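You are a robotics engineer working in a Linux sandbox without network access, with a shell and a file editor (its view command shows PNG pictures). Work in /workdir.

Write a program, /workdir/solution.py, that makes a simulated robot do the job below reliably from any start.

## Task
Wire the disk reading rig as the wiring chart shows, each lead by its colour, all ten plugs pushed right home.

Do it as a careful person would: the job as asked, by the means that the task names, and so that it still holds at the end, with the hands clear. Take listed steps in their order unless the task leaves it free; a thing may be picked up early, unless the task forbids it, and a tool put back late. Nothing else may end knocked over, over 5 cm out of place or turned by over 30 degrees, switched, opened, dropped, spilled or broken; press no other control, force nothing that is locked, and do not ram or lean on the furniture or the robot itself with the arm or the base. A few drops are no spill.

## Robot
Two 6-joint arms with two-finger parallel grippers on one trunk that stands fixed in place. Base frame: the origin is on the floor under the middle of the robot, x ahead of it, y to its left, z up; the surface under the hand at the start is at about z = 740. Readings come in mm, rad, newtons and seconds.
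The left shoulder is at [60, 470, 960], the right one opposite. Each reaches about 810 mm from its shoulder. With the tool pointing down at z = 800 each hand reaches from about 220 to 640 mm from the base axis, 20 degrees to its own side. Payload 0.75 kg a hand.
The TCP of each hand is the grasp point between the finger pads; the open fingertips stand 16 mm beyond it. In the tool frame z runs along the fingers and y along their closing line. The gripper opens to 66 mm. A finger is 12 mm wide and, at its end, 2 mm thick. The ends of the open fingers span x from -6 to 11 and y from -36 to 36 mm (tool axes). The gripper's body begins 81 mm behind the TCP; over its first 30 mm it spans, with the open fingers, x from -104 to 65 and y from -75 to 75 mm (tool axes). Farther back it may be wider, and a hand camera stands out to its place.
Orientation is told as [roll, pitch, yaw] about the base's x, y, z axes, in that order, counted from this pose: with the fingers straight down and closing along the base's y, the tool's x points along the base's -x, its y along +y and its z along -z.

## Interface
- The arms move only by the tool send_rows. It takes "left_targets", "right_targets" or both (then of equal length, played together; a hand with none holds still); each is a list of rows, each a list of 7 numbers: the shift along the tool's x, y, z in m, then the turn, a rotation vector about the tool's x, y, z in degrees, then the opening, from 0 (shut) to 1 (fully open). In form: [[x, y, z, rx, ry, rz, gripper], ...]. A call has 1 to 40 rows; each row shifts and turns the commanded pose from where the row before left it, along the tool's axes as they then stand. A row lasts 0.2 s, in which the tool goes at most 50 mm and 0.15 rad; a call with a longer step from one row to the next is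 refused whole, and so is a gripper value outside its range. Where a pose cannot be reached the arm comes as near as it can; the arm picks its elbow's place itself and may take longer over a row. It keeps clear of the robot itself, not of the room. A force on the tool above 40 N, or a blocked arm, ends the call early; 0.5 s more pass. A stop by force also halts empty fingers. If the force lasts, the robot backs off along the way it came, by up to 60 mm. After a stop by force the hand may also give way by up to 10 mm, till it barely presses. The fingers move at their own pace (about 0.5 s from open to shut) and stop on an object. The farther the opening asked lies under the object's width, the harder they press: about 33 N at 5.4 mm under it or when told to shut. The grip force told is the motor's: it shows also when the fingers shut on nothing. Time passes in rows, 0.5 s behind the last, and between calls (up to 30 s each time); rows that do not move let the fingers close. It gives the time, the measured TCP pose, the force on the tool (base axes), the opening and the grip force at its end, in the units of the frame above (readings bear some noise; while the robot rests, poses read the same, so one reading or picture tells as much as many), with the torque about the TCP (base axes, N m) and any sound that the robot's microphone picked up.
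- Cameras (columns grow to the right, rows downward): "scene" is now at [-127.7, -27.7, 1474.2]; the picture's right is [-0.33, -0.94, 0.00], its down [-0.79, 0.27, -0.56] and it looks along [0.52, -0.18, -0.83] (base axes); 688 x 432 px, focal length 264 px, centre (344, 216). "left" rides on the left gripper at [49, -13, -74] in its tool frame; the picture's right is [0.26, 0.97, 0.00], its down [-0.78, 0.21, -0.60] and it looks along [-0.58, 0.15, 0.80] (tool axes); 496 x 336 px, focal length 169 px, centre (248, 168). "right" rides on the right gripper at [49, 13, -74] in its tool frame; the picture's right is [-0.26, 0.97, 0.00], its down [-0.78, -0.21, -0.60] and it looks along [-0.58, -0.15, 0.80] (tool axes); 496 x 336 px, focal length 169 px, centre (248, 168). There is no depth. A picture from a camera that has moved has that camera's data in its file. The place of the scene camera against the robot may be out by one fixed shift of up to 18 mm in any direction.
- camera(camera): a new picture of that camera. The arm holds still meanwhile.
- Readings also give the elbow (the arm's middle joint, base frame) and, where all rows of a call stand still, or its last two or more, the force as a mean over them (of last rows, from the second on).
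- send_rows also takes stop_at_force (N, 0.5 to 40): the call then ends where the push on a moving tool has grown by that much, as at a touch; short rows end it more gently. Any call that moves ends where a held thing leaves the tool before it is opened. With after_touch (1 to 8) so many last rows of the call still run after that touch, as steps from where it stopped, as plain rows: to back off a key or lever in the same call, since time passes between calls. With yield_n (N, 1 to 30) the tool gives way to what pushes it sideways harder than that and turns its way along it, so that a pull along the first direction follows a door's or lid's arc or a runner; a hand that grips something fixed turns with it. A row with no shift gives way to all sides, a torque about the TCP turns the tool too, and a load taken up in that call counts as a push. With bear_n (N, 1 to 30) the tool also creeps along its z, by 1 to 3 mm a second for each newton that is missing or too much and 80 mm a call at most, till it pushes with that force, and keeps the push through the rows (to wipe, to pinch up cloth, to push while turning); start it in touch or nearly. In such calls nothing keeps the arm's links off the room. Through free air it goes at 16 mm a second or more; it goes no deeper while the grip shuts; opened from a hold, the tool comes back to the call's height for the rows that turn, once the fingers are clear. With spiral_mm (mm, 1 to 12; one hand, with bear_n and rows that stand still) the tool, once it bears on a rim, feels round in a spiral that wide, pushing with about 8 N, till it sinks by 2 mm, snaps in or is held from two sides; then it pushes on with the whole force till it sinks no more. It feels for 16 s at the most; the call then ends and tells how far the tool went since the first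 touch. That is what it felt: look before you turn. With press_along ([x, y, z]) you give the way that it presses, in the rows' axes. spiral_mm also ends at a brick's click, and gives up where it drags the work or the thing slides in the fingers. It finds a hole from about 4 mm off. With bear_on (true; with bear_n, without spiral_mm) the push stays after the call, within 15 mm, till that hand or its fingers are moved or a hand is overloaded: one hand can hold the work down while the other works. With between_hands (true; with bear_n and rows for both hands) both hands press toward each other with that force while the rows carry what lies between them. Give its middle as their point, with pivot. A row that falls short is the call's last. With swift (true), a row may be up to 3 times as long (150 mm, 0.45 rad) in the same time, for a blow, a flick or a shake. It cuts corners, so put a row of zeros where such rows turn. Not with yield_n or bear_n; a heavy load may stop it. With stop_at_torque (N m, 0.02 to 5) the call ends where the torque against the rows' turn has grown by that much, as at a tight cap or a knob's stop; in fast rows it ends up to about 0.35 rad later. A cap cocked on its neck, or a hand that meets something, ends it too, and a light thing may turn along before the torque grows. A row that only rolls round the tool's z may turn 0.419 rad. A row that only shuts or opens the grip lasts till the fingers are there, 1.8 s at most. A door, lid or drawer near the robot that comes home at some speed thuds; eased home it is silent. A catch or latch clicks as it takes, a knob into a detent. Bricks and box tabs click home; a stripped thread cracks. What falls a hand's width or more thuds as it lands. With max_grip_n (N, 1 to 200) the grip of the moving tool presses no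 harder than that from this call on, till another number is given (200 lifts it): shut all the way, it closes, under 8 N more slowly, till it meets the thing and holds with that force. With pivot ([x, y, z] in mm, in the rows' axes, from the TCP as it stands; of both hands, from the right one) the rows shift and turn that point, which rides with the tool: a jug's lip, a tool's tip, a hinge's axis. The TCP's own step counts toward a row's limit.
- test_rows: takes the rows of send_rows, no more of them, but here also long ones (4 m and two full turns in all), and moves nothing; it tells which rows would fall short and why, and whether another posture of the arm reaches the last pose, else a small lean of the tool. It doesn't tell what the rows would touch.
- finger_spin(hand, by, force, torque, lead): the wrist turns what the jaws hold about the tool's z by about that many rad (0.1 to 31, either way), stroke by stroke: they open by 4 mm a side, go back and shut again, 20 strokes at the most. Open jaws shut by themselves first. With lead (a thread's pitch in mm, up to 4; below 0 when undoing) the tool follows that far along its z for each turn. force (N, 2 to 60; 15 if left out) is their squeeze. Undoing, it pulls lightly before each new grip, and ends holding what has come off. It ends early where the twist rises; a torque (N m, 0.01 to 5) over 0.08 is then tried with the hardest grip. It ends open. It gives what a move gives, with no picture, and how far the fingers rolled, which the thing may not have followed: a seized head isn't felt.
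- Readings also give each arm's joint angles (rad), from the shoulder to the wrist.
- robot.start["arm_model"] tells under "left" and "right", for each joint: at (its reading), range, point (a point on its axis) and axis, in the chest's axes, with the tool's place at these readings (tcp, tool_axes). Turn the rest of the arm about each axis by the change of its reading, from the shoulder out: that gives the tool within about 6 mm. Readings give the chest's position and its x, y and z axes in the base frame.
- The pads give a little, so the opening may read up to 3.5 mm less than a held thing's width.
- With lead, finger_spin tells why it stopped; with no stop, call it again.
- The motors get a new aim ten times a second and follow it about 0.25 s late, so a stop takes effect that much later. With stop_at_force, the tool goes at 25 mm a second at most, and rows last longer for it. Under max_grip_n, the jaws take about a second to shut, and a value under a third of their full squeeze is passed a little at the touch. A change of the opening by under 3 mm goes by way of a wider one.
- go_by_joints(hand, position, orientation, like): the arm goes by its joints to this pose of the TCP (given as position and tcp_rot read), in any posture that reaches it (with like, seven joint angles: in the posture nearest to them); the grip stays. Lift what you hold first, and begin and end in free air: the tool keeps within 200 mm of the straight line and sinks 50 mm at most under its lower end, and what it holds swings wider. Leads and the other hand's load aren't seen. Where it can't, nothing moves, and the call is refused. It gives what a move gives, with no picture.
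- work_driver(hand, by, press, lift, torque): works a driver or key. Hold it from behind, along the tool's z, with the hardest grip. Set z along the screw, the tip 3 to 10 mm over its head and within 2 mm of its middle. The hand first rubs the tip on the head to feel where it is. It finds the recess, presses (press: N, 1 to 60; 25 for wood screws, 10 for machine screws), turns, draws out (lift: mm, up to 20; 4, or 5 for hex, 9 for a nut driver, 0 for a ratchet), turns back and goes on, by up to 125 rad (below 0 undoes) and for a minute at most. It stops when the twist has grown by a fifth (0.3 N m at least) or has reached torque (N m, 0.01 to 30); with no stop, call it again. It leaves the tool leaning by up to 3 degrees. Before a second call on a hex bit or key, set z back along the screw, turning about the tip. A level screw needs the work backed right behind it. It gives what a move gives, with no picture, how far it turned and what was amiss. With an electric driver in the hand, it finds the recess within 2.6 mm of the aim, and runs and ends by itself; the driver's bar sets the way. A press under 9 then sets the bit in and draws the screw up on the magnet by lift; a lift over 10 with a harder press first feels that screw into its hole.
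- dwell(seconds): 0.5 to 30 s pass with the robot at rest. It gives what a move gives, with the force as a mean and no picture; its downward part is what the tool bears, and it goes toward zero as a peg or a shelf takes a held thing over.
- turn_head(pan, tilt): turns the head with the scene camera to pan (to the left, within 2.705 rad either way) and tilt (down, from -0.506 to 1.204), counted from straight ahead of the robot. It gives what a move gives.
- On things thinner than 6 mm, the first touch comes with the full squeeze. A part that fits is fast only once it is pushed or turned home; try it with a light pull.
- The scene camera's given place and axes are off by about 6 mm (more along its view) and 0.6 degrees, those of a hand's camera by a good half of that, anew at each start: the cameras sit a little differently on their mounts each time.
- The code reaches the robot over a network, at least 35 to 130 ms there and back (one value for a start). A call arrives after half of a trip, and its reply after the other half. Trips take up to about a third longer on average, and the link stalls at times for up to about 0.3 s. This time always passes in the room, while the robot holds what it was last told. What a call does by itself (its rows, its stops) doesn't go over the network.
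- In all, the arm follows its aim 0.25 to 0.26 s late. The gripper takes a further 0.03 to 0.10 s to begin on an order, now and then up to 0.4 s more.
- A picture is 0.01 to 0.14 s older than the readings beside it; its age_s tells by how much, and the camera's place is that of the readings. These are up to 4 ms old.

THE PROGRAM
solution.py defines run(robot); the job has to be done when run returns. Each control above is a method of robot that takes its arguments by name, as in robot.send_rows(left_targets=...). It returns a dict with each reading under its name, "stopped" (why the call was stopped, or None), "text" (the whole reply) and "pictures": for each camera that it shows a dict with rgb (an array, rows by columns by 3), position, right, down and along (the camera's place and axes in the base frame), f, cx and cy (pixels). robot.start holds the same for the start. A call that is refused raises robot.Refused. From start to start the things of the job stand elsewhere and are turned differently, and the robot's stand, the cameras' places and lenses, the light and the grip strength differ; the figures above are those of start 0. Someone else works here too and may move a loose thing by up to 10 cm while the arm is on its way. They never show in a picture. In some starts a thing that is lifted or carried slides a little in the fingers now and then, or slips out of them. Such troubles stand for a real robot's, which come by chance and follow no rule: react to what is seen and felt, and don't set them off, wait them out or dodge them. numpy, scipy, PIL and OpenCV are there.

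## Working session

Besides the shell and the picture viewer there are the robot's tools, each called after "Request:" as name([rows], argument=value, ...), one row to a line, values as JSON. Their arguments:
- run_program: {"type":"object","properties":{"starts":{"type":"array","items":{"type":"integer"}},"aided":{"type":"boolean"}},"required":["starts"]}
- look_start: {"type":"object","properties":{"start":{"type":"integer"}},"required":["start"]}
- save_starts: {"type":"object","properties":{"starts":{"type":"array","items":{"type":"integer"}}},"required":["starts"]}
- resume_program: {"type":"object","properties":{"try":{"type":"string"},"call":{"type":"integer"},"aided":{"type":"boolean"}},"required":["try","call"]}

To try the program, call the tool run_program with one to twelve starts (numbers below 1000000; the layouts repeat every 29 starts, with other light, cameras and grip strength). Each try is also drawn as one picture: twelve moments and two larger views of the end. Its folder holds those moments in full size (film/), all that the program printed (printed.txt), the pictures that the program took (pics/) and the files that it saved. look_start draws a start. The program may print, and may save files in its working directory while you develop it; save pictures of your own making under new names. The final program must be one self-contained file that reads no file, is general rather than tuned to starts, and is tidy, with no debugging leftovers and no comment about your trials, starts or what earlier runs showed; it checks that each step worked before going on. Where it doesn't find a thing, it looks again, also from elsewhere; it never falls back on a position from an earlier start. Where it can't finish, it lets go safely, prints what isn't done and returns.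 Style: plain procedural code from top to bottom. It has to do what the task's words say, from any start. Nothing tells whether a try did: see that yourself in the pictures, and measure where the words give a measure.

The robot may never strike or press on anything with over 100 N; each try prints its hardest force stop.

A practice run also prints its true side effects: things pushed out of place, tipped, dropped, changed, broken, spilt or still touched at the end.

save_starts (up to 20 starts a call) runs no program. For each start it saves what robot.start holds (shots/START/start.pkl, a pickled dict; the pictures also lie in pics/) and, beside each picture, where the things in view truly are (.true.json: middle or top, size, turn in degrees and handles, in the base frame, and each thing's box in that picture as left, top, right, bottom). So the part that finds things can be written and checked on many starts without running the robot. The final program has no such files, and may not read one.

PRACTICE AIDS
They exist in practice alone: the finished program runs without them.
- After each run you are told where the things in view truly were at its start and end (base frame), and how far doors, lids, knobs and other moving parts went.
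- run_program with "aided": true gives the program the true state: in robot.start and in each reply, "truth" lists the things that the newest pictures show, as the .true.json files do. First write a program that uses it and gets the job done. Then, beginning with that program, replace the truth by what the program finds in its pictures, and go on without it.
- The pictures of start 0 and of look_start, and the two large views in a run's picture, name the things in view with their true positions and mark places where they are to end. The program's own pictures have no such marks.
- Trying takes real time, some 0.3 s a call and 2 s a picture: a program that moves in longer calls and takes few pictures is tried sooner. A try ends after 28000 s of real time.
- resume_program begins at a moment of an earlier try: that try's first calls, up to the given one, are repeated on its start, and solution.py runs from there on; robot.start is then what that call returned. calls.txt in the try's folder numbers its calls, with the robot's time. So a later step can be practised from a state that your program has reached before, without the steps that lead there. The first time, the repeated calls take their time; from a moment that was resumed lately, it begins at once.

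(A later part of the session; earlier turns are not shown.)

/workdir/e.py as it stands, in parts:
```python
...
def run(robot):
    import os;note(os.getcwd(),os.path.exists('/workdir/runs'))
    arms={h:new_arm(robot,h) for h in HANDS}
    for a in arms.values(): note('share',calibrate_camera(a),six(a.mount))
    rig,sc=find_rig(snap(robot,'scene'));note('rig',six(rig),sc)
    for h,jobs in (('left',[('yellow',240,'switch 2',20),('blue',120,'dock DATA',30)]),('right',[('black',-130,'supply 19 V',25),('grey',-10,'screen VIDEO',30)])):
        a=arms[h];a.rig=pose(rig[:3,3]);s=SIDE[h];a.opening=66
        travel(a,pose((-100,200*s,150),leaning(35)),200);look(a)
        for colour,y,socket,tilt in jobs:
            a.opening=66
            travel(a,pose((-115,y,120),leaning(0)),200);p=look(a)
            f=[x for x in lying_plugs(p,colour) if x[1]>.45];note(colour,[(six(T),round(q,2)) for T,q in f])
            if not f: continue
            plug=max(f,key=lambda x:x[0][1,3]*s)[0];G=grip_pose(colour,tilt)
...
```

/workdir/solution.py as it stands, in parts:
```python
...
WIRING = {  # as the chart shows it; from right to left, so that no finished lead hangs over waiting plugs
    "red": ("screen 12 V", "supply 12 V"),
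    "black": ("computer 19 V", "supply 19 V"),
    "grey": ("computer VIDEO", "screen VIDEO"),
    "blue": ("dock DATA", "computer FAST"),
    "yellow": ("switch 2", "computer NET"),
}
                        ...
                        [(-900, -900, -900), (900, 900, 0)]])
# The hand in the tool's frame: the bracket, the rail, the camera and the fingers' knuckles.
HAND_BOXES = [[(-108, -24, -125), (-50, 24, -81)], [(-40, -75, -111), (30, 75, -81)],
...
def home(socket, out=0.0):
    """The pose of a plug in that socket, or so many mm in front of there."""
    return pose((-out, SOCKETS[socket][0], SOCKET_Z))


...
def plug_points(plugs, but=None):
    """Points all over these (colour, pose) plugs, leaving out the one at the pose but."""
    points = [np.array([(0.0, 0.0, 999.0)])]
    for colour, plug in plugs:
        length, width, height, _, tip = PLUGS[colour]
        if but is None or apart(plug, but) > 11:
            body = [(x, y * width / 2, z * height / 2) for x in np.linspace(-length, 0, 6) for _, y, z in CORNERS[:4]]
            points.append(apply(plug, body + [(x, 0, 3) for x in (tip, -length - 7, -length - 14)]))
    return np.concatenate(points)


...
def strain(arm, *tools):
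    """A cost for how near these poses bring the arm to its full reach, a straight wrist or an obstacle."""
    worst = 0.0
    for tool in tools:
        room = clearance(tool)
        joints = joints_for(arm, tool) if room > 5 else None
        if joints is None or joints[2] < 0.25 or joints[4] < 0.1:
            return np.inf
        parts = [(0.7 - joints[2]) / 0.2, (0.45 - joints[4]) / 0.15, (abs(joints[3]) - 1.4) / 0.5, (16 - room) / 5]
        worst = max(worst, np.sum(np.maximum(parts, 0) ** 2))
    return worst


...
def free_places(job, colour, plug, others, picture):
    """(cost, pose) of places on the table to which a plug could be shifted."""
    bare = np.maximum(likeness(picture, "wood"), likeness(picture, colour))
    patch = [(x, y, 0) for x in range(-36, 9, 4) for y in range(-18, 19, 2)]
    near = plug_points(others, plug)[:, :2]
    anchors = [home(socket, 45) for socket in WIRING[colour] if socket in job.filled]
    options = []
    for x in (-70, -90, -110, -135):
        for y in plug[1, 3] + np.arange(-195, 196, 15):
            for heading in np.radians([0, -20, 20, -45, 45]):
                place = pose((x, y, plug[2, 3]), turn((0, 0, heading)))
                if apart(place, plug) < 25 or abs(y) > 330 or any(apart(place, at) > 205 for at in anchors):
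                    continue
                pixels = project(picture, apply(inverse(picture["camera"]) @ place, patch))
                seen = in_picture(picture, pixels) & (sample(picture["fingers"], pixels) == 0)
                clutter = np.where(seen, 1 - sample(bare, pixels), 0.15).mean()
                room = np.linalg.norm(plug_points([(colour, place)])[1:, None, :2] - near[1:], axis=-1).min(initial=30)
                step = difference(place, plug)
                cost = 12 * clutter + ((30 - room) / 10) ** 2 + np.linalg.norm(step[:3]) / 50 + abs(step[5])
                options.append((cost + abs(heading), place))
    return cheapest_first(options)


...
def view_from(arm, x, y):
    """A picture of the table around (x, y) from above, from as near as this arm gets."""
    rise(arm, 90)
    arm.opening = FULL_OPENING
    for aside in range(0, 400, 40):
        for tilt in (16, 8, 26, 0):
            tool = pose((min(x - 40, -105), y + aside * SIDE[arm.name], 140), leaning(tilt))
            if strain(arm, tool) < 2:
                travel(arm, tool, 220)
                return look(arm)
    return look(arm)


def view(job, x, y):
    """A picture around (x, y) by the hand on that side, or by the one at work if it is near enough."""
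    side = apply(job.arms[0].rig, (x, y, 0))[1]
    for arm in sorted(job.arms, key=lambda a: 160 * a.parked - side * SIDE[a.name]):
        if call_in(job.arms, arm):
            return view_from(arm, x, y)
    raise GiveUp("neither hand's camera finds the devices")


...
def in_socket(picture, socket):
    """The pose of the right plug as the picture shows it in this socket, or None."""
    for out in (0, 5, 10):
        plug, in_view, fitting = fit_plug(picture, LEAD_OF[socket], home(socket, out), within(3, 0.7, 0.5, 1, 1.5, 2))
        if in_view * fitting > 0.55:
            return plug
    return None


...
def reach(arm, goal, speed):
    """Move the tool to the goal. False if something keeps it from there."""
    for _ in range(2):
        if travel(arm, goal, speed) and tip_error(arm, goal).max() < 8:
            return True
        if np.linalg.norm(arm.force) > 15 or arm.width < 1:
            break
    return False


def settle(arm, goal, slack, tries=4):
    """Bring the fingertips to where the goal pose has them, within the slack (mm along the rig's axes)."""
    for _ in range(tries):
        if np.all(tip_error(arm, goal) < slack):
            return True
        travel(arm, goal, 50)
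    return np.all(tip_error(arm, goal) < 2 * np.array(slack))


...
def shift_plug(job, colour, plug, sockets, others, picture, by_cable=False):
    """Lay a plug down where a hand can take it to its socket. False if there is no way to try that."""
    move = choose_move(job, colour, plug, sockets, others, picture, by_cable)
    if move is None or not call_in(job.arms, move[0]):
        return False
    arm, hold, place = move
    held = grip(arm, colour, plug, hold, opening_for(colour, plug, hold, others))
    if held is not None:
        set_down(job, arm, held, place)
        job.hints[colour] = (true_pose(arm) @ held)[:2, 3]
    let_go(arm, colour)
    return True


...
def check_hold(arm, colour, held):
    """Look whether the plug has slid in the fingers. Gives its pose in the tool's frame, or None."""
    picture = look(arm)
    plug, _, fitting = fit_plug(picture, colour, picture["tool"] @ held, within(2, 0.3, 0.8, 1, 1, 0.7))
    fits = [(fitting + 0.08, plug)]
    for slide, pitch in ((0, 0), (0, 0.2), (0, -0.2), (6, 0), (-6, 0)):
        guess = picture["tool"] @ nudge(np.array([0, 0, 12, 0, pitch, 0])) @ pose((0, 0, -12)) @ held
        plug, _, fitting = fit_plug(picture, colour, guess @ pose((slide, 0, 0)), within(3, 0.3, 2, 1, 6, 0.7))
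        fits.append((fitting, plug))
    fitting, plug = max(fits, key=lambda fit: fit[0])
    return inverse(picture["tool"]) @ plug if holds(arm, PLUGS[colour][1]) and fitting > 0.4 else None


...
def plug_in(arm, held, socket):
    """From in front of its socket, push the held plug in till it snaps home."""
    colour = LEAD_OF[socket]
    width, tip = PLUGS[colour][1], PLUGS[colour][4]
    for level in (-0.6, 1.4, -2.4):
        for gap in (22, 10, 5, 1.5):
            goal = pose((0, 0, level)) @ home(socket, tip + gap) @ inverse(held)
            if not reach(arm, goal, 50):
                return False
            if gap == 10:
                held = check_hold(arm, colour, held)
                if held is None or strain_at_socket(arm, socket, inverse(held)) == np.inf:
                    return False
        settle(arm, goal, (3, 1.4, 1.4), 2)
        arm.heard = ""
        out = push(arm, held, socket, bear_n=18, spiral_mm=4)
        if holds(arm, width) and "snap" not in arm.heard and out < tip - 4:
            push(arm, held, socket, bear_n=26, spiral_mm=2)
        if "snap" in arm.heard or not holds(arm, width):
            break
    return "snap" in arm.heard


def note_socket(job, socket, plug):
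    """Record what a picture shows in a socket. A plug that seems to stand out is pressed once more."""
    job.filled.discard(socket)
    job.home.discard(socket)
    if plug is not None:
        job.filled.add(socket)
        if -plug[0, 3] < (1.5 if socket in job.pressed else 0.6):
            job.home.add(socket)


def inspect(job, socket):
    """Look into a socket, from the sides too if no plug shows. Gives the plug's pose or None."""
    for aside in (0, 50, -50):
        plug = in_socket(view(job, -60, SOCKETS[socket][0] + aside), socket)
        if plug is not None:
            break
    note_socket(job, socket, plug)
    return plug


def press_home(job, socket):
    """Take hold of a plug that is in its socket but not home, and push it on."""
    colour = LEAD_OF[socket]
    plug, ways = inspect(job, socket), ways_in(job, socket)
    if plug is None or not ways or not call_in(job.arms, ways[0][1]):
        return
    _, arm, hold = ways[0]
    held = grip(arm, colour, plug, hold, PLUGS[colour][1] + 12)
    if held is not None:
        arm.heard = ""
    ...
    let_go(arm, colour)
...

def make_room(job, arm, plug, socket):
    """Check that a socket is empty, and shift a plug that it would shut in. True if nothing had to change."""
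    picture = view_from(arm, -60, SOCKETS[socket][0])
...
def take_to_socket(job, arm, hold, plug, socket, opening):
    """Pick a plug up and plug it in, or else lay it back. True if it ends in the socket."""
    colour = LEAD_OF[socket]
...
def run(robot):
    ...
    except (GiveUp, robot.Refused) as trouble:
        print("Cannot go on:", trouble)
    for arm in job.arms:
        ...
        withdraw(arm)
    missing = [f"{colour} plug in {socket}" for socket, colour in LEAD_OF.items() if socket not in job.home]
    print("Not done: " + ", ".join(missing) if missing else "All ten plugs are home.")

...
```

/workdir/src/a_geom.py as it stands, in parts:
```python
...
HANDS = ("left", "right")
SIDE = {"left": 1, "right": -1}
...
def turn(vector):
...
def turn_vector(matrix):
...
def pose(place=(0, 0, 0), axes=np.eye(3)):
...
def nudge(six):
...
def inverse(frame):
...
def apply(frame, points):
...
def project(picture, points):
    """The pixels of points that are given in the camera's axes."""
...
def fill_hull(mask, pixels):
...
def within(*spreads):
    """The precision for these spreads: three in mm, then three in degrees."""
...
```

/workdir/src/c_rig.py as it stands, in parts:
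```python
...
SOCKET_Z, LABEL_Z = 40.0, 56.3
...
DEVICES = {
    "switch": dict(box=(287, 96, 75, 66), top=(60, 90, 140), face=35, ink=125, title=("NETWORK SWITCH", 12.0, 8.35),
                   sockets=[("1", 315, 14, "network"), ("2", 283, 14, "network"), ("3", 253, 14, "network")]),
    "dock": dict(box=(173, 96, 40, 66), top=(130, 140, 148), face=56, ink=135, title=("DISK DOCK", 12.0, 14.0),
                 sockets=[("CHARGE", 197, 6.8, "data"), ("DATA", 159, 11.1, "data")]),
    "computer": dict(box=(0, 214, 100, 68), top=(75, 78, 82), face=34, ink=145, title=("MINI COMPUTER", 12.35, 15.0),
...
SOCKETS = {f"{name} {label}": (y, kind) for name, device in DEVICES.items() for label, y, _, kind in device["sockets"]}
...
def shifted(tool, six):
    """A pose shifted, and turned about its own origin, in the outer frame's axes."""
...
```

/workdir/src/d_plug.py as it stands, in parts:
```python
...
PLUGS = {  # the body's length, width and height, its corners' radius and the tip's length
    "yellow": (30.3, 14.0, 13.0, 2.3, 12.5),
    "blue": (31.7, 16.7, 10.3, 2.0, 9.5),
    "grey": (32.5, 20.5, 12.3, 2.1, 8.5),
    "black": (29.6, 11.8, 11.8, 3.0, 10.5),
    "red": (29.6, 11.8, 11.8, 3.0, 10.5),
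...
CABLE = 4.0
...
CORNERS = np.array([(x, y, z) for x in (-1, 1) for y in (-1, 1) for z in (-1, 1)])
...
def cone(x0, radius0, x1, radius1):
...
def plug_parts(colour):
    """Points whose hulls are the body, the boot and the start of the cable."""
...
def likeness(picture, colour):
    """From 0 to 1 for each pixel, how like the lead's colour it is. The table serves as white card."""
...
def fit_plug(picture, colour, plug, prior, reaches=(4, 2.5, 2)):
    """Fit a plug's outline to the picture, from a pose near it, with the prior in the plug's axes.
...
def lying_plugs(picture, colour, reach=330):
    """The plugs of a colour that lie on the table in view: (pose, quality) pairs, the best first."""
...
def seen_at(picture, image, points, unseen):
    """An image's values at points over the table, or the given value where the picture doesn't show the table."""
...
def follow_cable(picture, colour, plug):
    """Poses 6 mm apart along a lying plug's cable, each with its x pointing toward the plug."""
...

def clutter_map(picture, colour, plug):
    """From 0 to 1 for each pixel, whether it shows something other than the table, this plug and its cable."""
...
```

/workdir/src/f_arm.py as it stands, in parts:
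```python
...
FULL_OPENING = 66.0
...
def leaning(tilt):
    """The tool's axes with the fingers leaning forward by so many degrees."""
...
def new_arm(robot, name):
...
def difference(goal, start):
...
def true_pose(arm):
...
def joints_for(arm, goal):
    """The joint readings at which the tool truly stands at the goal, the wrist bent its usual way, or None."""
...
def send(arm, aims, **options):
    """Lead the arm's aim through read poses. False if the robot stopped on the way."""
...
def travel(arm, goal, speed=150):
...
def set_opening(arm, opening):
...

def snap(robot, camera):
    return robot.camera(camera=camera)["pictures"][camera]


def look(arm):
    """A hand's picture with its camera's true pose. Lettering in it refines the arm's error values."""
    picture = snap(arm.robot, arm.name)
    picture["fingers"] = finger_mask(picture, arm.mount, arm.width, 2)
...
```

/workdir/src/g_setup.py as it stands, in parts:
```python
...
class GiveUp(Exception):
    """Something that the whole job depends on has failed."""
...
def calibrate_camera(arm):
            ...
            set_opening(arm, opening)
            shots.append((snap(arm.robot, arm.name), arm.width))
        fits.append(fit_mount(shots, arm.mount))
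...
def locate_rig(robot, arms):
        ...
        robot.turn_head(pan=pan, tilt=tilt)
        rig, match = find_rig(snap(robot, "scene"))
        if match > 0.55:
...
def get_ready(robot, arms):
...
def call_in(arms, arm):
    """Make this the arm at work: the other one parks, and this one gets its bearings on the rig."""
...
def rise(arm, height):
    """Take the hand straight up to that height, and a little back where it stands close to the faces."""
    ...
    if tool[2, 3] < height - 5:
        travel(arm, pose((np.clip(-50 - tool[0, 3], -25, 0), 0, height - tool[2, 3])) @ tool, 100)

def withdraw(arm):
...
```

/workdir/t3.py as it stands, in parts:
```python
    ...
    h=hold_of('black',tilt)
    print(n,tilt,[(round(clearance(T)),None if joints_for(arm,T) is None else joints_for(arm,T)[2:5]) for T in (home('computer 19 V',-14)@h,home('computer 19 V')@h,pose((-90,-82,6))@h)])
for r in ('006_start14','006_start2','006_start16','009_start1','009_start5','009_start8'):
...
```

```bash
cd /workdir && mkdir -p old && cp -r src old/src_010 && python3 - <<'EOF'
import re
def sub(path, old, new):
    s=open(path).read()
    assert s.count(old)==1, (path, old, s.count(old))
    open(path,'w').write(s.replace(old,new))
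s=open('src/d_plug.py').read()
i=s.index('def clutter_map')
s=s[:i]+'''def study(picture, colour, plug):
    """A lying plug as seen: with its cable, and with a map of what else there is on the table."""
    _, width, height, _, tip = PLUGS[colour]
    cable = follow_cable(picture, colour, plug)
    parts = [apply(plug, part) for part in plug_parts(colour)[:2] + [CORNERS * [tip, width / 2 - 1, height / 2 - 1]]]
    parts += [apply(link, cone(7, 2.5, -1, 2.5) + [0, 0, max(2.5, 6 - k) - plug[2, 3]]) for k, link in enumerate(cable)]
    body, own = np.zeros((2, *picture["fingers"].shape), np.uint8)
    for mask, part in [(body, parts[0])] + [(own, part) for part in parts]:
        fill_hull(mask, project(picture, apply(inverse(picture["camera"]), part)))
    likes = {other: likeness(picture, other) for other in PLUGS}
    dark_lines = cv2.morphologyEx(picture["tones"][..., 1], cv2.MORPH_BLACKHAT, np.ones((9, 9), np.uint8))
    beside = np.maximum(3 * np.max(list(likes.values()), axis=0) - 1, 5 * dark_lines - 2)
    alike = ("grey", "black") if colour in ("grey", "black") else (colour,)
    on_top = 3 * (np.max([like for other, like in likes.items() if other not in alike], axis=0) - likes[colour]) - 1
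    edge = np.ones((5, 5), np.uint8)
    clutter = np.clip(beside * (1 - cv2.dilate(own, edge)) + on_top * cv2.erode(body, edge), 0, 1)
    return SimpleNamespace(colour=colour, plug=plug, picture=picture, cable=cable, clutter=clutter)


def clutter_in(seen, frame, first, last, half_width):
    """How many square mm of a patch of the table, given in that frame, have something else on or over them."""
    patch = [(x, y, 0) for x in np.arange(first, last, 1.5) for y in np.arange(-half_width, half_width, 1.5)]
    spots = apply(frame, patch) * [1, 1, 0]
    return 2.25 * max(seen_at(seen.picture, seen.clutter, spots + [0, 0, z], 0.03).sum() for z in (3, 12))


def cover(seen):
    length, width, _, _, tip = PLUGS[seen.colour]
    return clutter_in(seen, seen.plug, -length, tip, width / 2)


'''
open('src/d_plug.py','w').write(s)

sub('src/f_arm.py','''def snap(robot, camera):
    return robot.camera(camera=camera)["pictures"][camera]
''','''def take_picture(arm, camera):
    reply = arm.robot.camera(camera=camera)
    arm.heard += str(reply.get("heard") or "")
    return reply["pictures"][camera]
''')
sub('src/f_arm.py','picture = snap(arm.robot, arm.name)','picture = take_picture(arm, arm.name)')
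sub('src/g_setup.py','snap(arm.robot, arm.name)','take_picture(arm, arm.name)')
sub('src/g_setup.py','snap(robot, "scene")','take_picture(arms[0], "scene")')
sub('src/g_setup.py','np.clip(-50 - tool[0, 3], -25, 0)','np.clip(-75 - tool[0, 3], -25, 0)')
EOF
cat > src/h_job.py <<'EOF'
# ---------------------------------------------------------------- choosing a hand and a hold
# A "spot" is where the fingertips go and a "hold" is the tool's pose, both in a plug's frame.

WIRING = {  # as the chart shows it; from right to left, so that no finished lead hangs over waiting plugs
    "red": ("screen 12 V", "supply 12 V"),
    "black": ("computer 19 V", "supply 19 V"),
    "grey": ("computer VIDEO", "screen VIDEO"),
    "blue": ("dock DATA", "computer FAST"),
    "yellow": ("switch 2", "computer NET"),
}
LEAD_OF = {socket: colour for colour, sockets in WIRING.items() for socket in sockets}
CARRY_Z = 62.0
BODY_MIDDLE = 15.0
AWAY = np.array([-0.26, 0, -0.97])  # in the tool's axes: the way on which the fingers sweep no further room
# Boxes as their lowest and highest corners: the devices, the disk in its dock, the monitor and the table.
OBSTACLES = np.array([[(0, y - w / 2, 0), (d, y + w / 2, h)] for y, w, d, h in (v["box"] for v in DEVICES.values())]
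                     + [[(40, 125, 0), (80, 221, 130)], [(45, -236, 0), (60, -118, 159)],
                        [(-900, -900, -900), (900, 900, 0)]])
# The hand in the tool's frame: the bracket, the rail, the camera and the fingers' knuckles.
HAND_BOXES = [[(-108, -24, -125), (-50, 24, -81)], [(-40, -75, -111), (30, 75, -81)],
              [(42, -26, -95), (66, 26, -70)], [(-28, -44, -60), (20, 44, -40)]]
HAND_POINTS = np.concatenate([np.stack(np.meshgrid(*np.linspace(low, high, 7).T), -1).reshape(-1, 3)
                              for low, high in HAND_BOXES])


def home(socket, out=0.0):
    """The pose of a plug in that socket, or so many mm in front of there."""
    return pose((-out, SOCKETS[socket][0], SOCKET_Z))


def apart(one, other):
    return np.linalg.norm((one - other)[:3, 3])


def body_spot(colour, back=BODY_MIDDLE, lift=2.0):
    """The spot so far back from the body's front and so far above its underside."""
    return pose((-back, 0, lift - PLUGS[colour][2] / 2))


def hold_at(spot, tilt):
    return spot @ pose((0, 0, 5.2 * np.sin(np.radians(tilt))), leaning(tilt)) @ pose((0, 0, -16))


def on_cable(hold):
    return np.linalg.norm(apply(hold, (0, 0, 16))) > 2 * BODY_MIDDLE


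def clearance(tool):
    points = apply(tool, HAND_POINTS)[:, None]
    return np.linalg.norm(points - np.clip(points, OBSTACLES[:, 0], OBSTACLES[:, 1]), axis=-1).min()


def plug_points(plugs, but=None):
    """Points all over these (colour, pose) plugs, leaving out the one at the pose but."""
    points = [np.zeros((0, 3))]
    for colour, plug in plugs:
        length, width, height, _, tip = PLUGS[colour]
        if but is None or apart(plug, but) > 11:
            body = [(x, y * width / 2, z * height / 2) for x in np.linspace(-length, 0, 6) for _, y, z in CORNERS[:4]]
            points.append(apply(plug, body + [(x, 0, 3) for x in (tip, -length - 7, -length - 14)]))
    return np.concatenate(points)


def plugged(sockets):
    return [(LEAD_OF[socket], home(socket)) for socket in sockets]


def room_around(colour, plug, points):
    """How far, as seen from above and up to 30 mm, the points stay from a plug."""
    return np.linalg.norm((plug_points([(colour, plug)])[:, None] - points)[..., :2], axis=-1).min(initial=30)


def crowding(tool, opening, points):
    """A cost for how near the points are to the wedge that the open fingers fill."""
    x, y, z = apply(inverse(tool), points).T
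    up = 16 - z
    outside = [-up, x - 5.2 - 0.18 * up, -x - 5.2 - 0.37 * up, abs(y) - opening / 2 - 2 - 0.46 * up]
    room = np.max(outside, axis=0).min(initial=9)
    return ((9 - room) / 3) ** 2 if room > 2.5 else np.inf


def strain(arm, *tools):
    """A cost for how near these poses bring the arm to its full reach, a straight wrist or an obstacle."""
    worst = 0.0
    for tool in tools:
        room = clearance(tool)
        joints = joints_for(arm, tool) if room > 5 else None
        if joints is None or joints[2] < 0.25 or joints[4] < 0.1:
            return np.inf
        parts = [(0.7 - joints[2]) / 0.2, (0.45 - joints[4]) / 0.15, (abs(joints[3]) - 1.4) / 0.5, (16 - room) / 5]
        worst = max(worst, np.sum(np.maximum(parts, 0) ** 2))
    return worst


def strain_on_table(arm, tool):
    return strain(arm, tool, tool @ pose(70 * AWAY))


def can_push(arm, socket, hold, beyond):
    """The fingers must stay off the face, and the soft arm has to aim beyond it to push."""
    fingers = apply(home(socket) @ hold, [(-5.2, 0, 16), (-19, 0, -21)])
    clear = fingers[:, 0].max() < -2 and clearance(home(socket) @ hold) > 3
    return clear and joints_for(arm, home(socket, -beyond) @ hold) is not None


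def strain_at_socket(arm, socket, hold):
    return strain(arm, home(socket) @ hold, home(socket, 35) @ hold) if can_push(arm, socket, hold, 14) else np.inf


def cheapest_first(options):
    return sorted([option for option in options if option[0] < np.inf], key=lambda option: option[0])


def ways_in(job, socket):
    """The (cost, arm, tilt) with which a plug can be pushed into this socket."""
    spot = body_spot(LEAD_OF[socket])
    return cheapest_first(
        (strain_at_socket(arm, socket, hold_at(spot, tilt)) + ((tilt - 22) / 15) ** 2 + 0.5 * arm.parked, arm, tilt)
        for arm in job.arms for tilt in range(15, 49, 3))


def body_grips(seen, wary):
    """(cost, spot, opening) on a plug's body. Near other cables, or if wary, the fingertips stay above cable height."""
    options = []
    for back in (BODY_MIDDLE, 11, 20):
        for cost, spare in ((2 * wary, 14), (0.7, 8)):
            opening = PLUGS[seen.colour][1] + spare
            clutter = clutter_in(seen, seen.plug, -back - 9, -back + 7, opening / 2 + 3)
            spot = body_spot(seen.colour, back, 4.7 if wary or clutter > 12 else 2)
            options.append((cost + clutter / 10 + abs(back - BODY_MIDDLE) / 3, spot, opening))
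    return options


def cable_grips(seen):
    """(cost, spot, opening) along a plug's cable."""
    down = pose((0, 0, 0.3 - seen.plug[2, 3]))
    return [(2 + k / 3 + clutter_in(seen, link, -9, 7, 11) / 5, inverse(seen.plug) @ link @ down, CABLE + 12)
            for k, link in enumerate(seen.cable)]


def lead_over_mate(seen, others, y):
    """How far y lies from the lead's other loose plug, counted toward this plug's side of it."""
    mates = [plug[1, 3] for colour, plug in others
             if colour == seen.colour and plug[2, 3] < 20 and apart(plug, seen.plug) > 11]
    return min([(y - mate) * np.sign(seen.plug[1, 3] - mate) for mate in mates], default=np.inf)


def choose_grip(job, pairs, others, wary):
    """The best (seen plug, socket, arm, hold, opening) for any of the (seen plug, socket) pairs, or None."""
    options = []
    for seen, socket in pairs:
        near, grips = plug_points(others, seen.plug), body_grips(seen, wary)
        detour = apart(home(socket), seen.plug) / 100 + max(0, 60 - lead_over_mate(seen, others, SOCKETS[socket][0])) / 8
        base = detour + cover(seen) / 10
        for cost, arm, tilt in ways_in(job, socket):
            for extra, spot, opening in grips:
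                hold = hold_at(spot, tilt)
                extra += crowding(seen.plug @ hold, opening, near)
                options.append((base + cost + extra, seen, socket, arm, hold, opening))
    least, best = np.inf, None
    for cost, seen, socket, arm, hold, opening in cheapest_first(options):
        if cost < least:
            cost += strain_on_table(arm, seen.plug @ hold)
        if cost < least and can_push(arm, socket, hold, 12):
            least, best = cost, (seen, socket, arm, hold, opening)
    return best


def free_places(job, seen, others):
    """(cost, pose) of places on the table to which a plug could be shifted."""
    colour, plug = seen.colour, seen.plug
    bare = np.maximum(likeness(seen.picture, "wood"), likeness(seen.picture, colour))
    patch = [(x, y, 0) for x in range(-36, 9, 4) for y in range(-18, 19, 2)]
    near = plug_points(others, plug)
    anchors = [home(socket, 45) for socket in WIRING[colour] if socket in job.filled]
    options = []
    for x in (-70, -90, -110, -135, -160):
        for y in plug[1, 3] + np.arange(-195, 196, 15):
            for heading in np.r_[np.radians([0, -20, 20, -45, 45]), turn_vector(plug)[2]]:
                place = pose((x, y, plug[2, 3]), turn((0, 0, heading)))
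                slack = all(apart(place, anchor) < 205 for anchor in anchors)
                if slack and apart(place, plug) > 25 and abs(y) < 330 and lead_over_mate(seen, others, y) > 25:
                    step = difference(place, plug)
                    cost = np.linalg.norm(step[:3]) / 50 + abs(step[5]) + abs(heading)
                    cost += 12 * (1 - seen_at(seen.picture, bare, apply(place, patch), 0.85).mean())
                    options.append((cost + ((30 - room_around(colour, place, near)) / 10) ** 2, place))
    return cheapest_first(options)


def choose_move(job, seen, sockets, others, by_cable):
    """The best (arm, hold, opening, place) to shift a plug to where it can be taken to one of the sockets, or None."""
    near, grips = plug_points(others, seen.plug), []
    near_now = plug_points([entry for entry in others if entry[1][2, 3] < 20] + plugged(job.filled), seen.plug)
    for cost, spot, opening in cable_grips(seen) + ([] if by_cable else body_grips(seen, False)):
        for tilt in range(0, 41, 10):
            hold = hold_at(spot, tilt)
            extra = ((tilt - 18) / 15) ** 2 + crowding(seen.plug @ hold, opening, near_now)
            grips += [(cost + extra + 2 * strain_on_table(arm, seen.plug @ hold), arm, hold, opening)
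                      for arm in job.arms if extra < np.inf]
    grips = cheapest_first(grips)
    takers = cheapest_first(way for socket in sockets for way in ways_in(job, socket))[:5]
    least, best = 45, None
    for cost, place in free_places(job, seen, others) if grips and takers else []:
        if cost + grips[0][0] > least - 1.5:
            break
        tools = [place @ hold_at(body_spot(seen.colour), tilt) for _, _, tilt in takers]
        cost += min(extra - takers[0][0] + strain_on_table(arm, tool) + crowding(tool, PLUGS[seen.colour][1] + 9, near)
                    for (extra, arm, _), tool in zip(takers, tools))
        step = inverse(seen.plug) @ place
        buckling = max(0, step[0, 3] + 15) / 10 + abs(turn_vector(step)[2])
        for extra, arm, hold, opening in grips:
            extra += cost + buckling * on_cable(hold)
            if extra < least - 0.5:
                extra += 2 * strain_on_table(arm, place @ hold)
            if extra < least - 0.5:
                least, best = extra, (arm, hold, opening, place)
    return best


# ---------------------------------------------------------------- looking for plugs

def view_from(arm, x, y):
    """A picture of the table around (x, y) from above, from as near as this arm gets."""
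    rise(arm, 90)
    arm.opening = FULL_OPENING
    for aside in range(0, 400, 40):
        for tilt in (16, 8, 26, 0):
            tool = pose((min(x - 40, -105), y + aside * SIDE[arm.name], 140), leaning(tilt))
            if strain(arm, tool) < 2:
                travel(arm, tool, 220)
                return look(arm)
    return look(arm)


def view(job, x, y):
    """A picture around (x, y) by the hand on that side, or by the one at work if it is near enough."""
    side = apply(job.arms[0].rig, (x, y, 0))[1]
    for arm in sorted(job.arms, key=lambda a: 160 * a.parked - side * SIDE[a.name]):
        if call_in(job.arms, arm):
            return view_from(arm, x, y)
    raise GiveUp("neither hand's camera finds the devices")


def survey(job, colour, count):
    """That many loose plugs of a lead as seen, from left to right.

    It looks first where the lead was last seen, then all along the table.
    """
    hint = job.hints[colour]
    places = [hint] + sorted([(x, y) for x in (-70, -200) for y in range(-330, 331, 110)],
                             key=lambda place: np.hypot(*np.subtract(place, hint)))
    found, visited = [], []
    while places and len(visited) < 18:
        if sum(quality > (0.46 if len(visited) < 3 else 0.3) for quality, _, _ in found) >= count:
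            break
        x, y = places.pop(0)
        if all(np.hypot(x - a, y - b) > 30 for a, b in visited):
            visited.append((x, y))
            picture = view(job, x, y)
            for plug, quality in lying_plugs(picture, colour)[:3][::-1]:
                middle = plug @ pose((-BODY_MIDDLE, 0, 0))
                same = [apart(middle, other @ pose((-BODY_MIDDLE, 0, 0))) < 12 for _, other, _ in found]
                if all(quality > old[0] for old, twin in zip(found, same) if twin):
                    found = [old for old, twin in zip(found, same) if not twin] + [(quality, plug, picture)]
                    places = [middle[:2, 3]] * int(quality <= 0.46) + places
    found = sorted(found, key=lambda entry: -entry[0])[:count]
    return sorted([study(picture, colour, plug) for _, plug, picture in found], key=lambda seen: -seen.plug[1, 3])


def plugs_around(job, pictures, known):
    """The (colour, pose) of the plugs in the sockets, of one lead's seen plugs and of the others in these pictures."""
    others = plugged(job.filled) + [(seen.colour, seen.plug) for seen in known]
    for colour, sockets in WIRING.items():
        loose = len(set(sockets) - job.filled)
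        if loose and colour != known[0].colour:
            found = [plug for picture in {id(p): p for p in pictures}.values()
                     for plug, quality in lying_plugs(picture, colour)[:loose] if quality > 0.3]
            others += [(colour, plug) for plug in found]
            if found:
                job.hints[colour] = np.mean(found, axis=0)[:2, 3]
    return others


def in_socket(picture, socket):
    """The pose of the right plug as the picture shows it in this socket, or None."""
    for out in (0, 5, 10):
        plug, in_view, fitting = fit_plug(picture, LEAD_OF[socket], home(socket, out), within(3, 0.7, 0.5, 1, 1.5, 2))
        if in_view * fitting > 0.55:
            return plug
    return None


def note_socket(job, socket, plug):
    """Record what a picture shows in a socket. A plug that seems to stand out is pressed once more."""
    job.filled.discard(socket)
    job.home.discard(socket)
    if plug is not None:
        job.filled.add(socket)
        if -plug[0, 3] < (1.5 if socket in job.pressed else 0.6):
            job.home.add(socket)


def inspect(job, socket):
    """Look into a socket, from the sides too if no plug shows. Gives the plug's pose or None."""
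    for aside in (0, 50, -50):
        plug = in_socket(view(job, -60, SOCKETS[socket][0] + aside), socket)
        if plug is not None:
            break
    note_socket(job, socket, plug)
    if plug is None:
        job.hints[LEAD_OF[socket]] = home(socket, 60)[:2, 3]
    return plug


def follow_up_pops(job):
    """For each plug that was heard to come out, find the socket that has lost it."""
    for arm in job.arms:
        count, arm.heard = arm.heard.count("pop"), ""
        for socket in sorted(job.filled, key=lambda name: apart(home(name), true_pose(arm))):
            if count and inspect(job, socket) is None:
                count -= 1


# ---------------------------------------------------------------- taking and shifting a plug

def tip_error(arm, goal):
    return abs(apply(goal, (0, 0, 16)) - apply(true_pose(arm), (0, 0, 16)))


def reach(arm, goal, speed):
    """Move the tool to the goal. False if something keeps it from there."""
    for _ in range(3):
        if travel(arm, goal, speed) and tip_error(arm, goal).max() < 8:
            return True
        if np.linalg.norm(arm.force) > 15 or arm.width < 1:
            break
    return False


def settle(arm, goal, slack, tries=4):
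    """Bring the fingertips to where the goal pose has them, within the slack (mm along the rig's axes)."""
    for _ in range(tries):
        if np.all(tip_error(arm, goal) < slack):
            return True
        travel(arm, goal, 50)
    return np.all(tip_error(arm, goal) < 2 * np.array(slack))


def holds(arm, thickness):
    return -2.5 < arm.width - thickness < 0.8


def let_go(arm):
    if arm.opening == 0:
        set_opening(arm, max(arm.width, CABLE) + 13)
    rise(arm, true_pose(arm)[2, 3] + 45)


def grip(arm, colour, plug, hold, opening):
    """Come down over a plug, looking on the way, and shut the fingers. Gives its pose in the tool's frame, or None."""
    arm.opening = opening + 8
    if not reach(arm, plug @ hold @ pose(70 * AWAY), 200):
        return None
    for above in (25, 2):
        if not reach(arm, plug @ hold @ pose(above * AWAY), 80):
            return None
        picture, arm.opening = look(arm), opening
        if not on_cable(hold):
            plug, in_view, fitting = fit_plug(picture, colour, plug, within(4, 4, 0.3, 1, 1, 8), (7, 4, 2.5, 2))
            if in_view * fitting < 0.35:
                return None
    if not settle(arm, plug @ hold, (3, 2.5, 1.6) if on_cable(hold) else (2.5, 2, 1)):
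        return None
    lying = inverse(true_pose(arm)) @ plug
    set_opening(arm, 0)
    if on_cable(hold):
        return lying if holds(arm, CABLE) else None
    pitch = turn_vector(hold[:3, :3] @ lying[:3, :3])[1]
    centred = pose(lying[:3, 3] * [1, 0, 1], hold[:3, :3].T @ turn((0, pitch, 0)))
    return centred if holds(arm, PLUGS[colour][1]) else None


def carry(job, arm, colour, held, place):
    """Take the held plug over a place, first drawing it out from under plugs that are in their sockets."""
    plug = true_pose(arm) @ held
    stops = []
    if plug[0, 3] > -60 and room_around(colour, plug, plug_points(plugged(job.filled))) < 30:
        plug = pose((-65 - plug[0, 3], 0, 4)) @ plug
        stops.append(plug)
    up = (plug @ inverse(held))[:3, :3] @ AWAY
    stops += [pose(up * (CARRY_Z - plug[2, 3]) / up[2]) @ plug, pose((0, 0, CARRY_Z - place[2, 3])) @ place]
    return all(reach(arm, stop @ inverse(held), 100) for stop in stops)


def set_down(job, arm, colour, held, place):
    """Carry a plug to a place on the table, or draw it there if it is held by its cable."""
    if on_cable(inverse(held)):
        there = all(reach(arm, pose((0, 0, 7)) @ tool, 70) for tool in (true_pose(arm), place @ inverse(held)))
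    else:
        there = carry(job, arm, colour, held, place)
    if there:
        reach(arm, pose((0, 0, 0.5)) @ place @ inverse(held), 60)
    job.hints[colour] = (true_pose(arm) @ held)[:2, 3]


def shift_plug(job, seen, sockets, others, by_cable):
    """Lay a plug down where a hand can take it to its socket. False if there is no way to try that."""
    move = choose_move(job, seen, sockets, others, by_cable)
    if move is None or not call_in(job.arms, move[0]):
        return False
    arm, hold, opening, place = move
    held = grip(arm, seen.colour, seen.plug, hold, opening)
    if held is not None:
        set_down(job, arm, seen.colour, held, place)
    let_go(arm)
    return True


# ---------------------------------------------------------------- plugging in

def check_hold(arm, colour, held):
    """Look whether the plug has slid in the fingers. Gives its pose in the tool's frame, or None."""
    picture = look(arm)
    plug, _, fitting = fit_plug(picture, colour, picture["tool"] @ held, within(2, 0.3, 0.8, 1, 1, 0.7))
    fits = [(fitting + 0.08, plug)]
    for slide, pitch in ((0, 0), (0, 0.2), (0, -0.2), (6, 0), (-6, 0)):
        guess = picture["tool"] @ nudge(np.array([0, 0, 12, 0, pitch, 0])) @ pose((0, 0, -12)) @ held
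        plug, _, fitting = fit_plug(picture, colour, guess @ pose((slide, 0, 0)), within(3, 0.3, 2, 1, 6, 0.7))
        fits.append((fitting, plug))
    fitting, plug = max(fits, key=lambda fit: fit[0])
    return inverse(picture["tool"]) @ plug if holds(arm, PLUGS[colour][1]) and fitting > 0.4 else None


def push(arm, held, socket, **options):
    """Press the held plug along its tip. Gives whether it snapped in, and how far it then stands out."""
    snaps = arm.heard.count("snap")
    if send(arm, [arm.aim] * 2, press_along=held[:3, 0].tolist(), **options):
        arm.aim = pose(arm.rig[:3, 0] * 6) @ arm.read
    return arm.heard.count("snap") > snaps, -(inverse(home(socket)) @ true_pose(arm) @ held)[0, 3]


def plug_in(arm, held, socket):
    """From in front of its socket, push the held plug in till it snaps home."""
    colour = LEAD_OF[socket]
    width, tip = PLUGS[colour][1], PLUGS[colour][4]
    for level in (-0.3, 1.4, -2.0):
        for gap in (22, 10, 5, 1.5):
            goal = pose((0, 0, level)) @ home(socket, tip + gap) @ inverse(held)
            if not reach(arm, goal, 50):
                return False
            if gap == 10:
                held = check_hold(arm, colour, held)
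                if held is None or not can_push(arm, socket, inverse(held), 6):
                    return False
        settle(arm, goal, (3, 1.4, 1.4), 2)
        snapped, out = push(arm, held, socket, bear_n=18, spiral_mm=4)
        if holds(arm, width) and not snapped and out < tip - 4:
            snapped, out = push(arm, held, socket, bear_n=26, spiral_mm=2)
        if snapped or not holds(arm, width):
            return snapped
        travel(arm, pose((-35, 0, 0)) @ true_pose(arm), 50)
    return False


def press_home(job, socket):
    """Take hold of a plug that is in its socket but not home, and push it on."""
    colour = LEAD_OF[socket]
    plug, ways = inspect(job, socket), ways_in(job, socket)
    if plug is None or not ways or not call_in(job.arms, ways[0][1]):
        return
    _, arm, tilt = ways[0]
    held = grip(arm, colour, plug, hold_at(body_spot(colour), tilt), PLUGS[colour][1] + 12)
    if held is not None:
        snapped, out = push(arm, held, socket, bear_n=22, spiral_mm=1.5)
        if out > 1 and not snapped:
            plug_in(arm, held, socket)
        job.pressed.add(socket)
    let_go(arm)
    inspect(job, socket)


def make_room(job, arm, seen, socket):
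    """Check that a socket is empty, and shift a plug that it would shut in. True if nothing had to change."""
    picture = view_from(arm, -60, SOCKETS[socket][0])
    note_socket(job, socket, in_socket(picture, socket))
    if socket in job.filled:
        return False
    others = plugs_around(job, [picture], [seen]) + plugged([socket])
    for colour, plug in others:
        tool = plug @ hold_at(body_spot(colour), 24)
        shut_in = crowding(tool, PLUGS[colour][1] + 9, plug_points(plugged([socket]))) > 2
        if shut_in and plug[2, 3] < 20 and colour != seen.colour and job.shifts[socket] < 2:
            job.shifts[socket] += 1
            if shift_plug(job, study(picture, colour, plug), set(WIRING[colour]) - job.filled, others, False):
                return False
    return True


def take_to_socket(job, seen, socket, arm, hold, opening):
    """Pick a plug up and plug it in, or else lay it back. True if it ends in the socket."""
    colour, plug = seen.colour, seen.plug
    held = grip(arm, colour, plug, hold, opening)
    if held is None:
        let_go(arm)
        return False
    snapped = carry(job, arm, colour, held, home(socket, PLUGS[colour][4] + 26)) and plug_in(arm, held, socket)
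    if not snapped and arm.width > 2 * CABLE:
        reach(arm, pose((-25, 0, 0)) @ true_pose(arm), 50)
        set_down(job, arm, colour, held, pose((min(0, -80 - plug[0, 3]), 0, 0)) @ plug)
    let_go(arm)
    job.pressed.discard(socket)
    note_socket(job, socket, in_socket(look(arm), socket))
    if snapped and socket not in job.home:
        inspect(job, socket)
    if not snapped:
        job.home.discard(socket)
    return socket in job.filled


def work_on(job, colour):
    """Take the next step with one lead: press a plug home, plug one in or shift one. False if there is none to take.

    A lead's first plug never goes across its second one. After a miss the grip is warier; after two, or
    where a cable lies over the plug, the plug is first drawn aside by its own cable.
    """
    for socket in WIRING[colour]:
        if socket in job.filled - job.home:
            press_home(job, socket)
            return True
    sockets = [socket for socket in WIRING[colour] if socket not in job.filled]
    loose = survey(job, colour, len(sockets))
    if not loose:
        return False
    others = plugs_around(job, [seen.picture for seen in loose], loose)
    pairs = [(seen, socket) for seen, socket in zip(loose * 2, sockets)
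             if lead_over_mate(seen, others, SOCKETS[socket][0]) > 28]
    misses = job.misses[colour] % 3
    choice = choose_grip(job, pairs, others, misses == 1)
    if choice is None:
        return any(shift_plug(job, seen, [socket], others, False) for seen, socket in pairs)
    seen, socket, arm = choice[:3]
    if misses == 2 or (cover(seen) > 25 and job.shifts[colour] < 2):
        job.misses[colour] += misses == 2
        job.shifts[colour] += 1
        if shift_plug(job, seen, [socket], others, True):
            return True
    if call_in(job.arms, arm) and make_room(job, arm, seen, socket):
        job.misses[colour] = 0 if take_to_socket(job, *choice) else misses + 1
        job.shifts[colour] = 0
    return True


def wire_leads(job):
    """Work on the first lead that isn't finished, till each is finished or has had its share of steps."""
    steps = dict.fromkeys(WIRING, 10)
    while True:
        follow_up_pops(job)
        due = [colour for colour in WIRING if steps[colour] and not job.home.issuperset(WIRING[colour])]
        if not due:
            return
        steps[due[0]] = steps[due[0]] - 1 if work_on(job, due[0]) else 0


def run(robot):
    job = SimpleNamespace(
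        arms=[new_arm(robot, name) for name in HANDS], filled=set(), home=set(), pressed=set(),
        misses=Counter(), shifts=Counter(),
        hints={colour: (-100, np.mean([SOCKETS[s][0] for s in sockets])) for colour, sockets in WIRING.items()})
    try:
        get_ready(robot, job.arms)
        for _ in range(4):
            wire_leads(job)
            for socket in sorted(LEAD_OF, key=lambda name: -SOCKETS[name][0]):
                inspect(job, socket)
            if len(job.home) == len(LEAD_OF):
                break
    except (GiveUp, robot.Refused) as trouble:
        print("Cannot go on:", trouble)
    for arm in job.arms:
        if arm.opening == 0:
            let_go(arm)
        withdraw(arm)
    missing = [f"{colour} plug in {socket}" for socket, colour in LEAD_OF.items() if socket not in job.home]
    print("Not done: " + ", ".join(missing) if missing else "All ten plugs are home.")
EOF
sed -i '1i from collections import Counter' src/a_geom.py
grep -h -i -E 'pop|heard' runs/010_start*/trace.txt | cut -c1-200 | sed 's/^\[[^]]*\]//' | sort | uniq -c | sort -rn | head -12; tail -1 runs/010_start*/trace.txt 2>/dev/null || for r in 1 9 18; do tail -n1 runs/010_start$r/trace.txt; done
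```

```text
      2    REPLY the left tool went since the first touch: [6.1, -0.1, 0.4] | heard: snap | stopped in row 2 (left hand): sank
      1    REPLY the right tool went since the first touch: [8.5, -0.7, 1.3] | heard: snap | stopped in row 2 (right hand): sank
      1    REPLY the right tool went since the first touch: [8.5, -0.6, 0.5] | heard: snap | stopped in row 2 (right hand): sank
      1    REPLY the right tool went since the first touch: [8.4, -0.5, 0.6] | heard: snap | stopped in row 2 (right hand): sank
      1    REPLY the right tool went since the first touch: [8.3, -0.9, 0.3] | heard: snap | stopped in row 2 (right hand): sank
      1    REPLY the right tool went since the first touch: [7.2, -0.5, 0.1] | heard: snap | stopped in row 2 (right hand): sank
      1    REPLY the right tool went since the first touch: [6.5, 0.2, -0.4] | heard: snap | stopped in row 2 (right hand): sank
      1    REPLY the right tool went since the first touch: [6.5, 0.1, 0.3] | heard: snap | stopped in row 2 (right hand): sank
      1    REPLY the right tool went since the first touch: [6.3, 0.1, 0.1] | heard: snap | stopped in row 2 (right hand): sank
      1    REPLY the right tool went since the first touch: [6.2, 0.3, 0.0] | heard: snap | stopped in row 2 (right hand): sank
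      1    REPLY the right tool went since the first touch: [6.2, 0.1, 0.5] | heard: snap | stopped in row 2 (right hand): sank
      1    REPLY the right tool went since the first touch: [6.2, 0.1, 0.3] | heard: snap | stopped in row 2 (right hand): sank
[264 358s] real 608 cpu 54
[808 1237s] real 1998 cpu 210
[594 823s] real 1495 cpu 137
```

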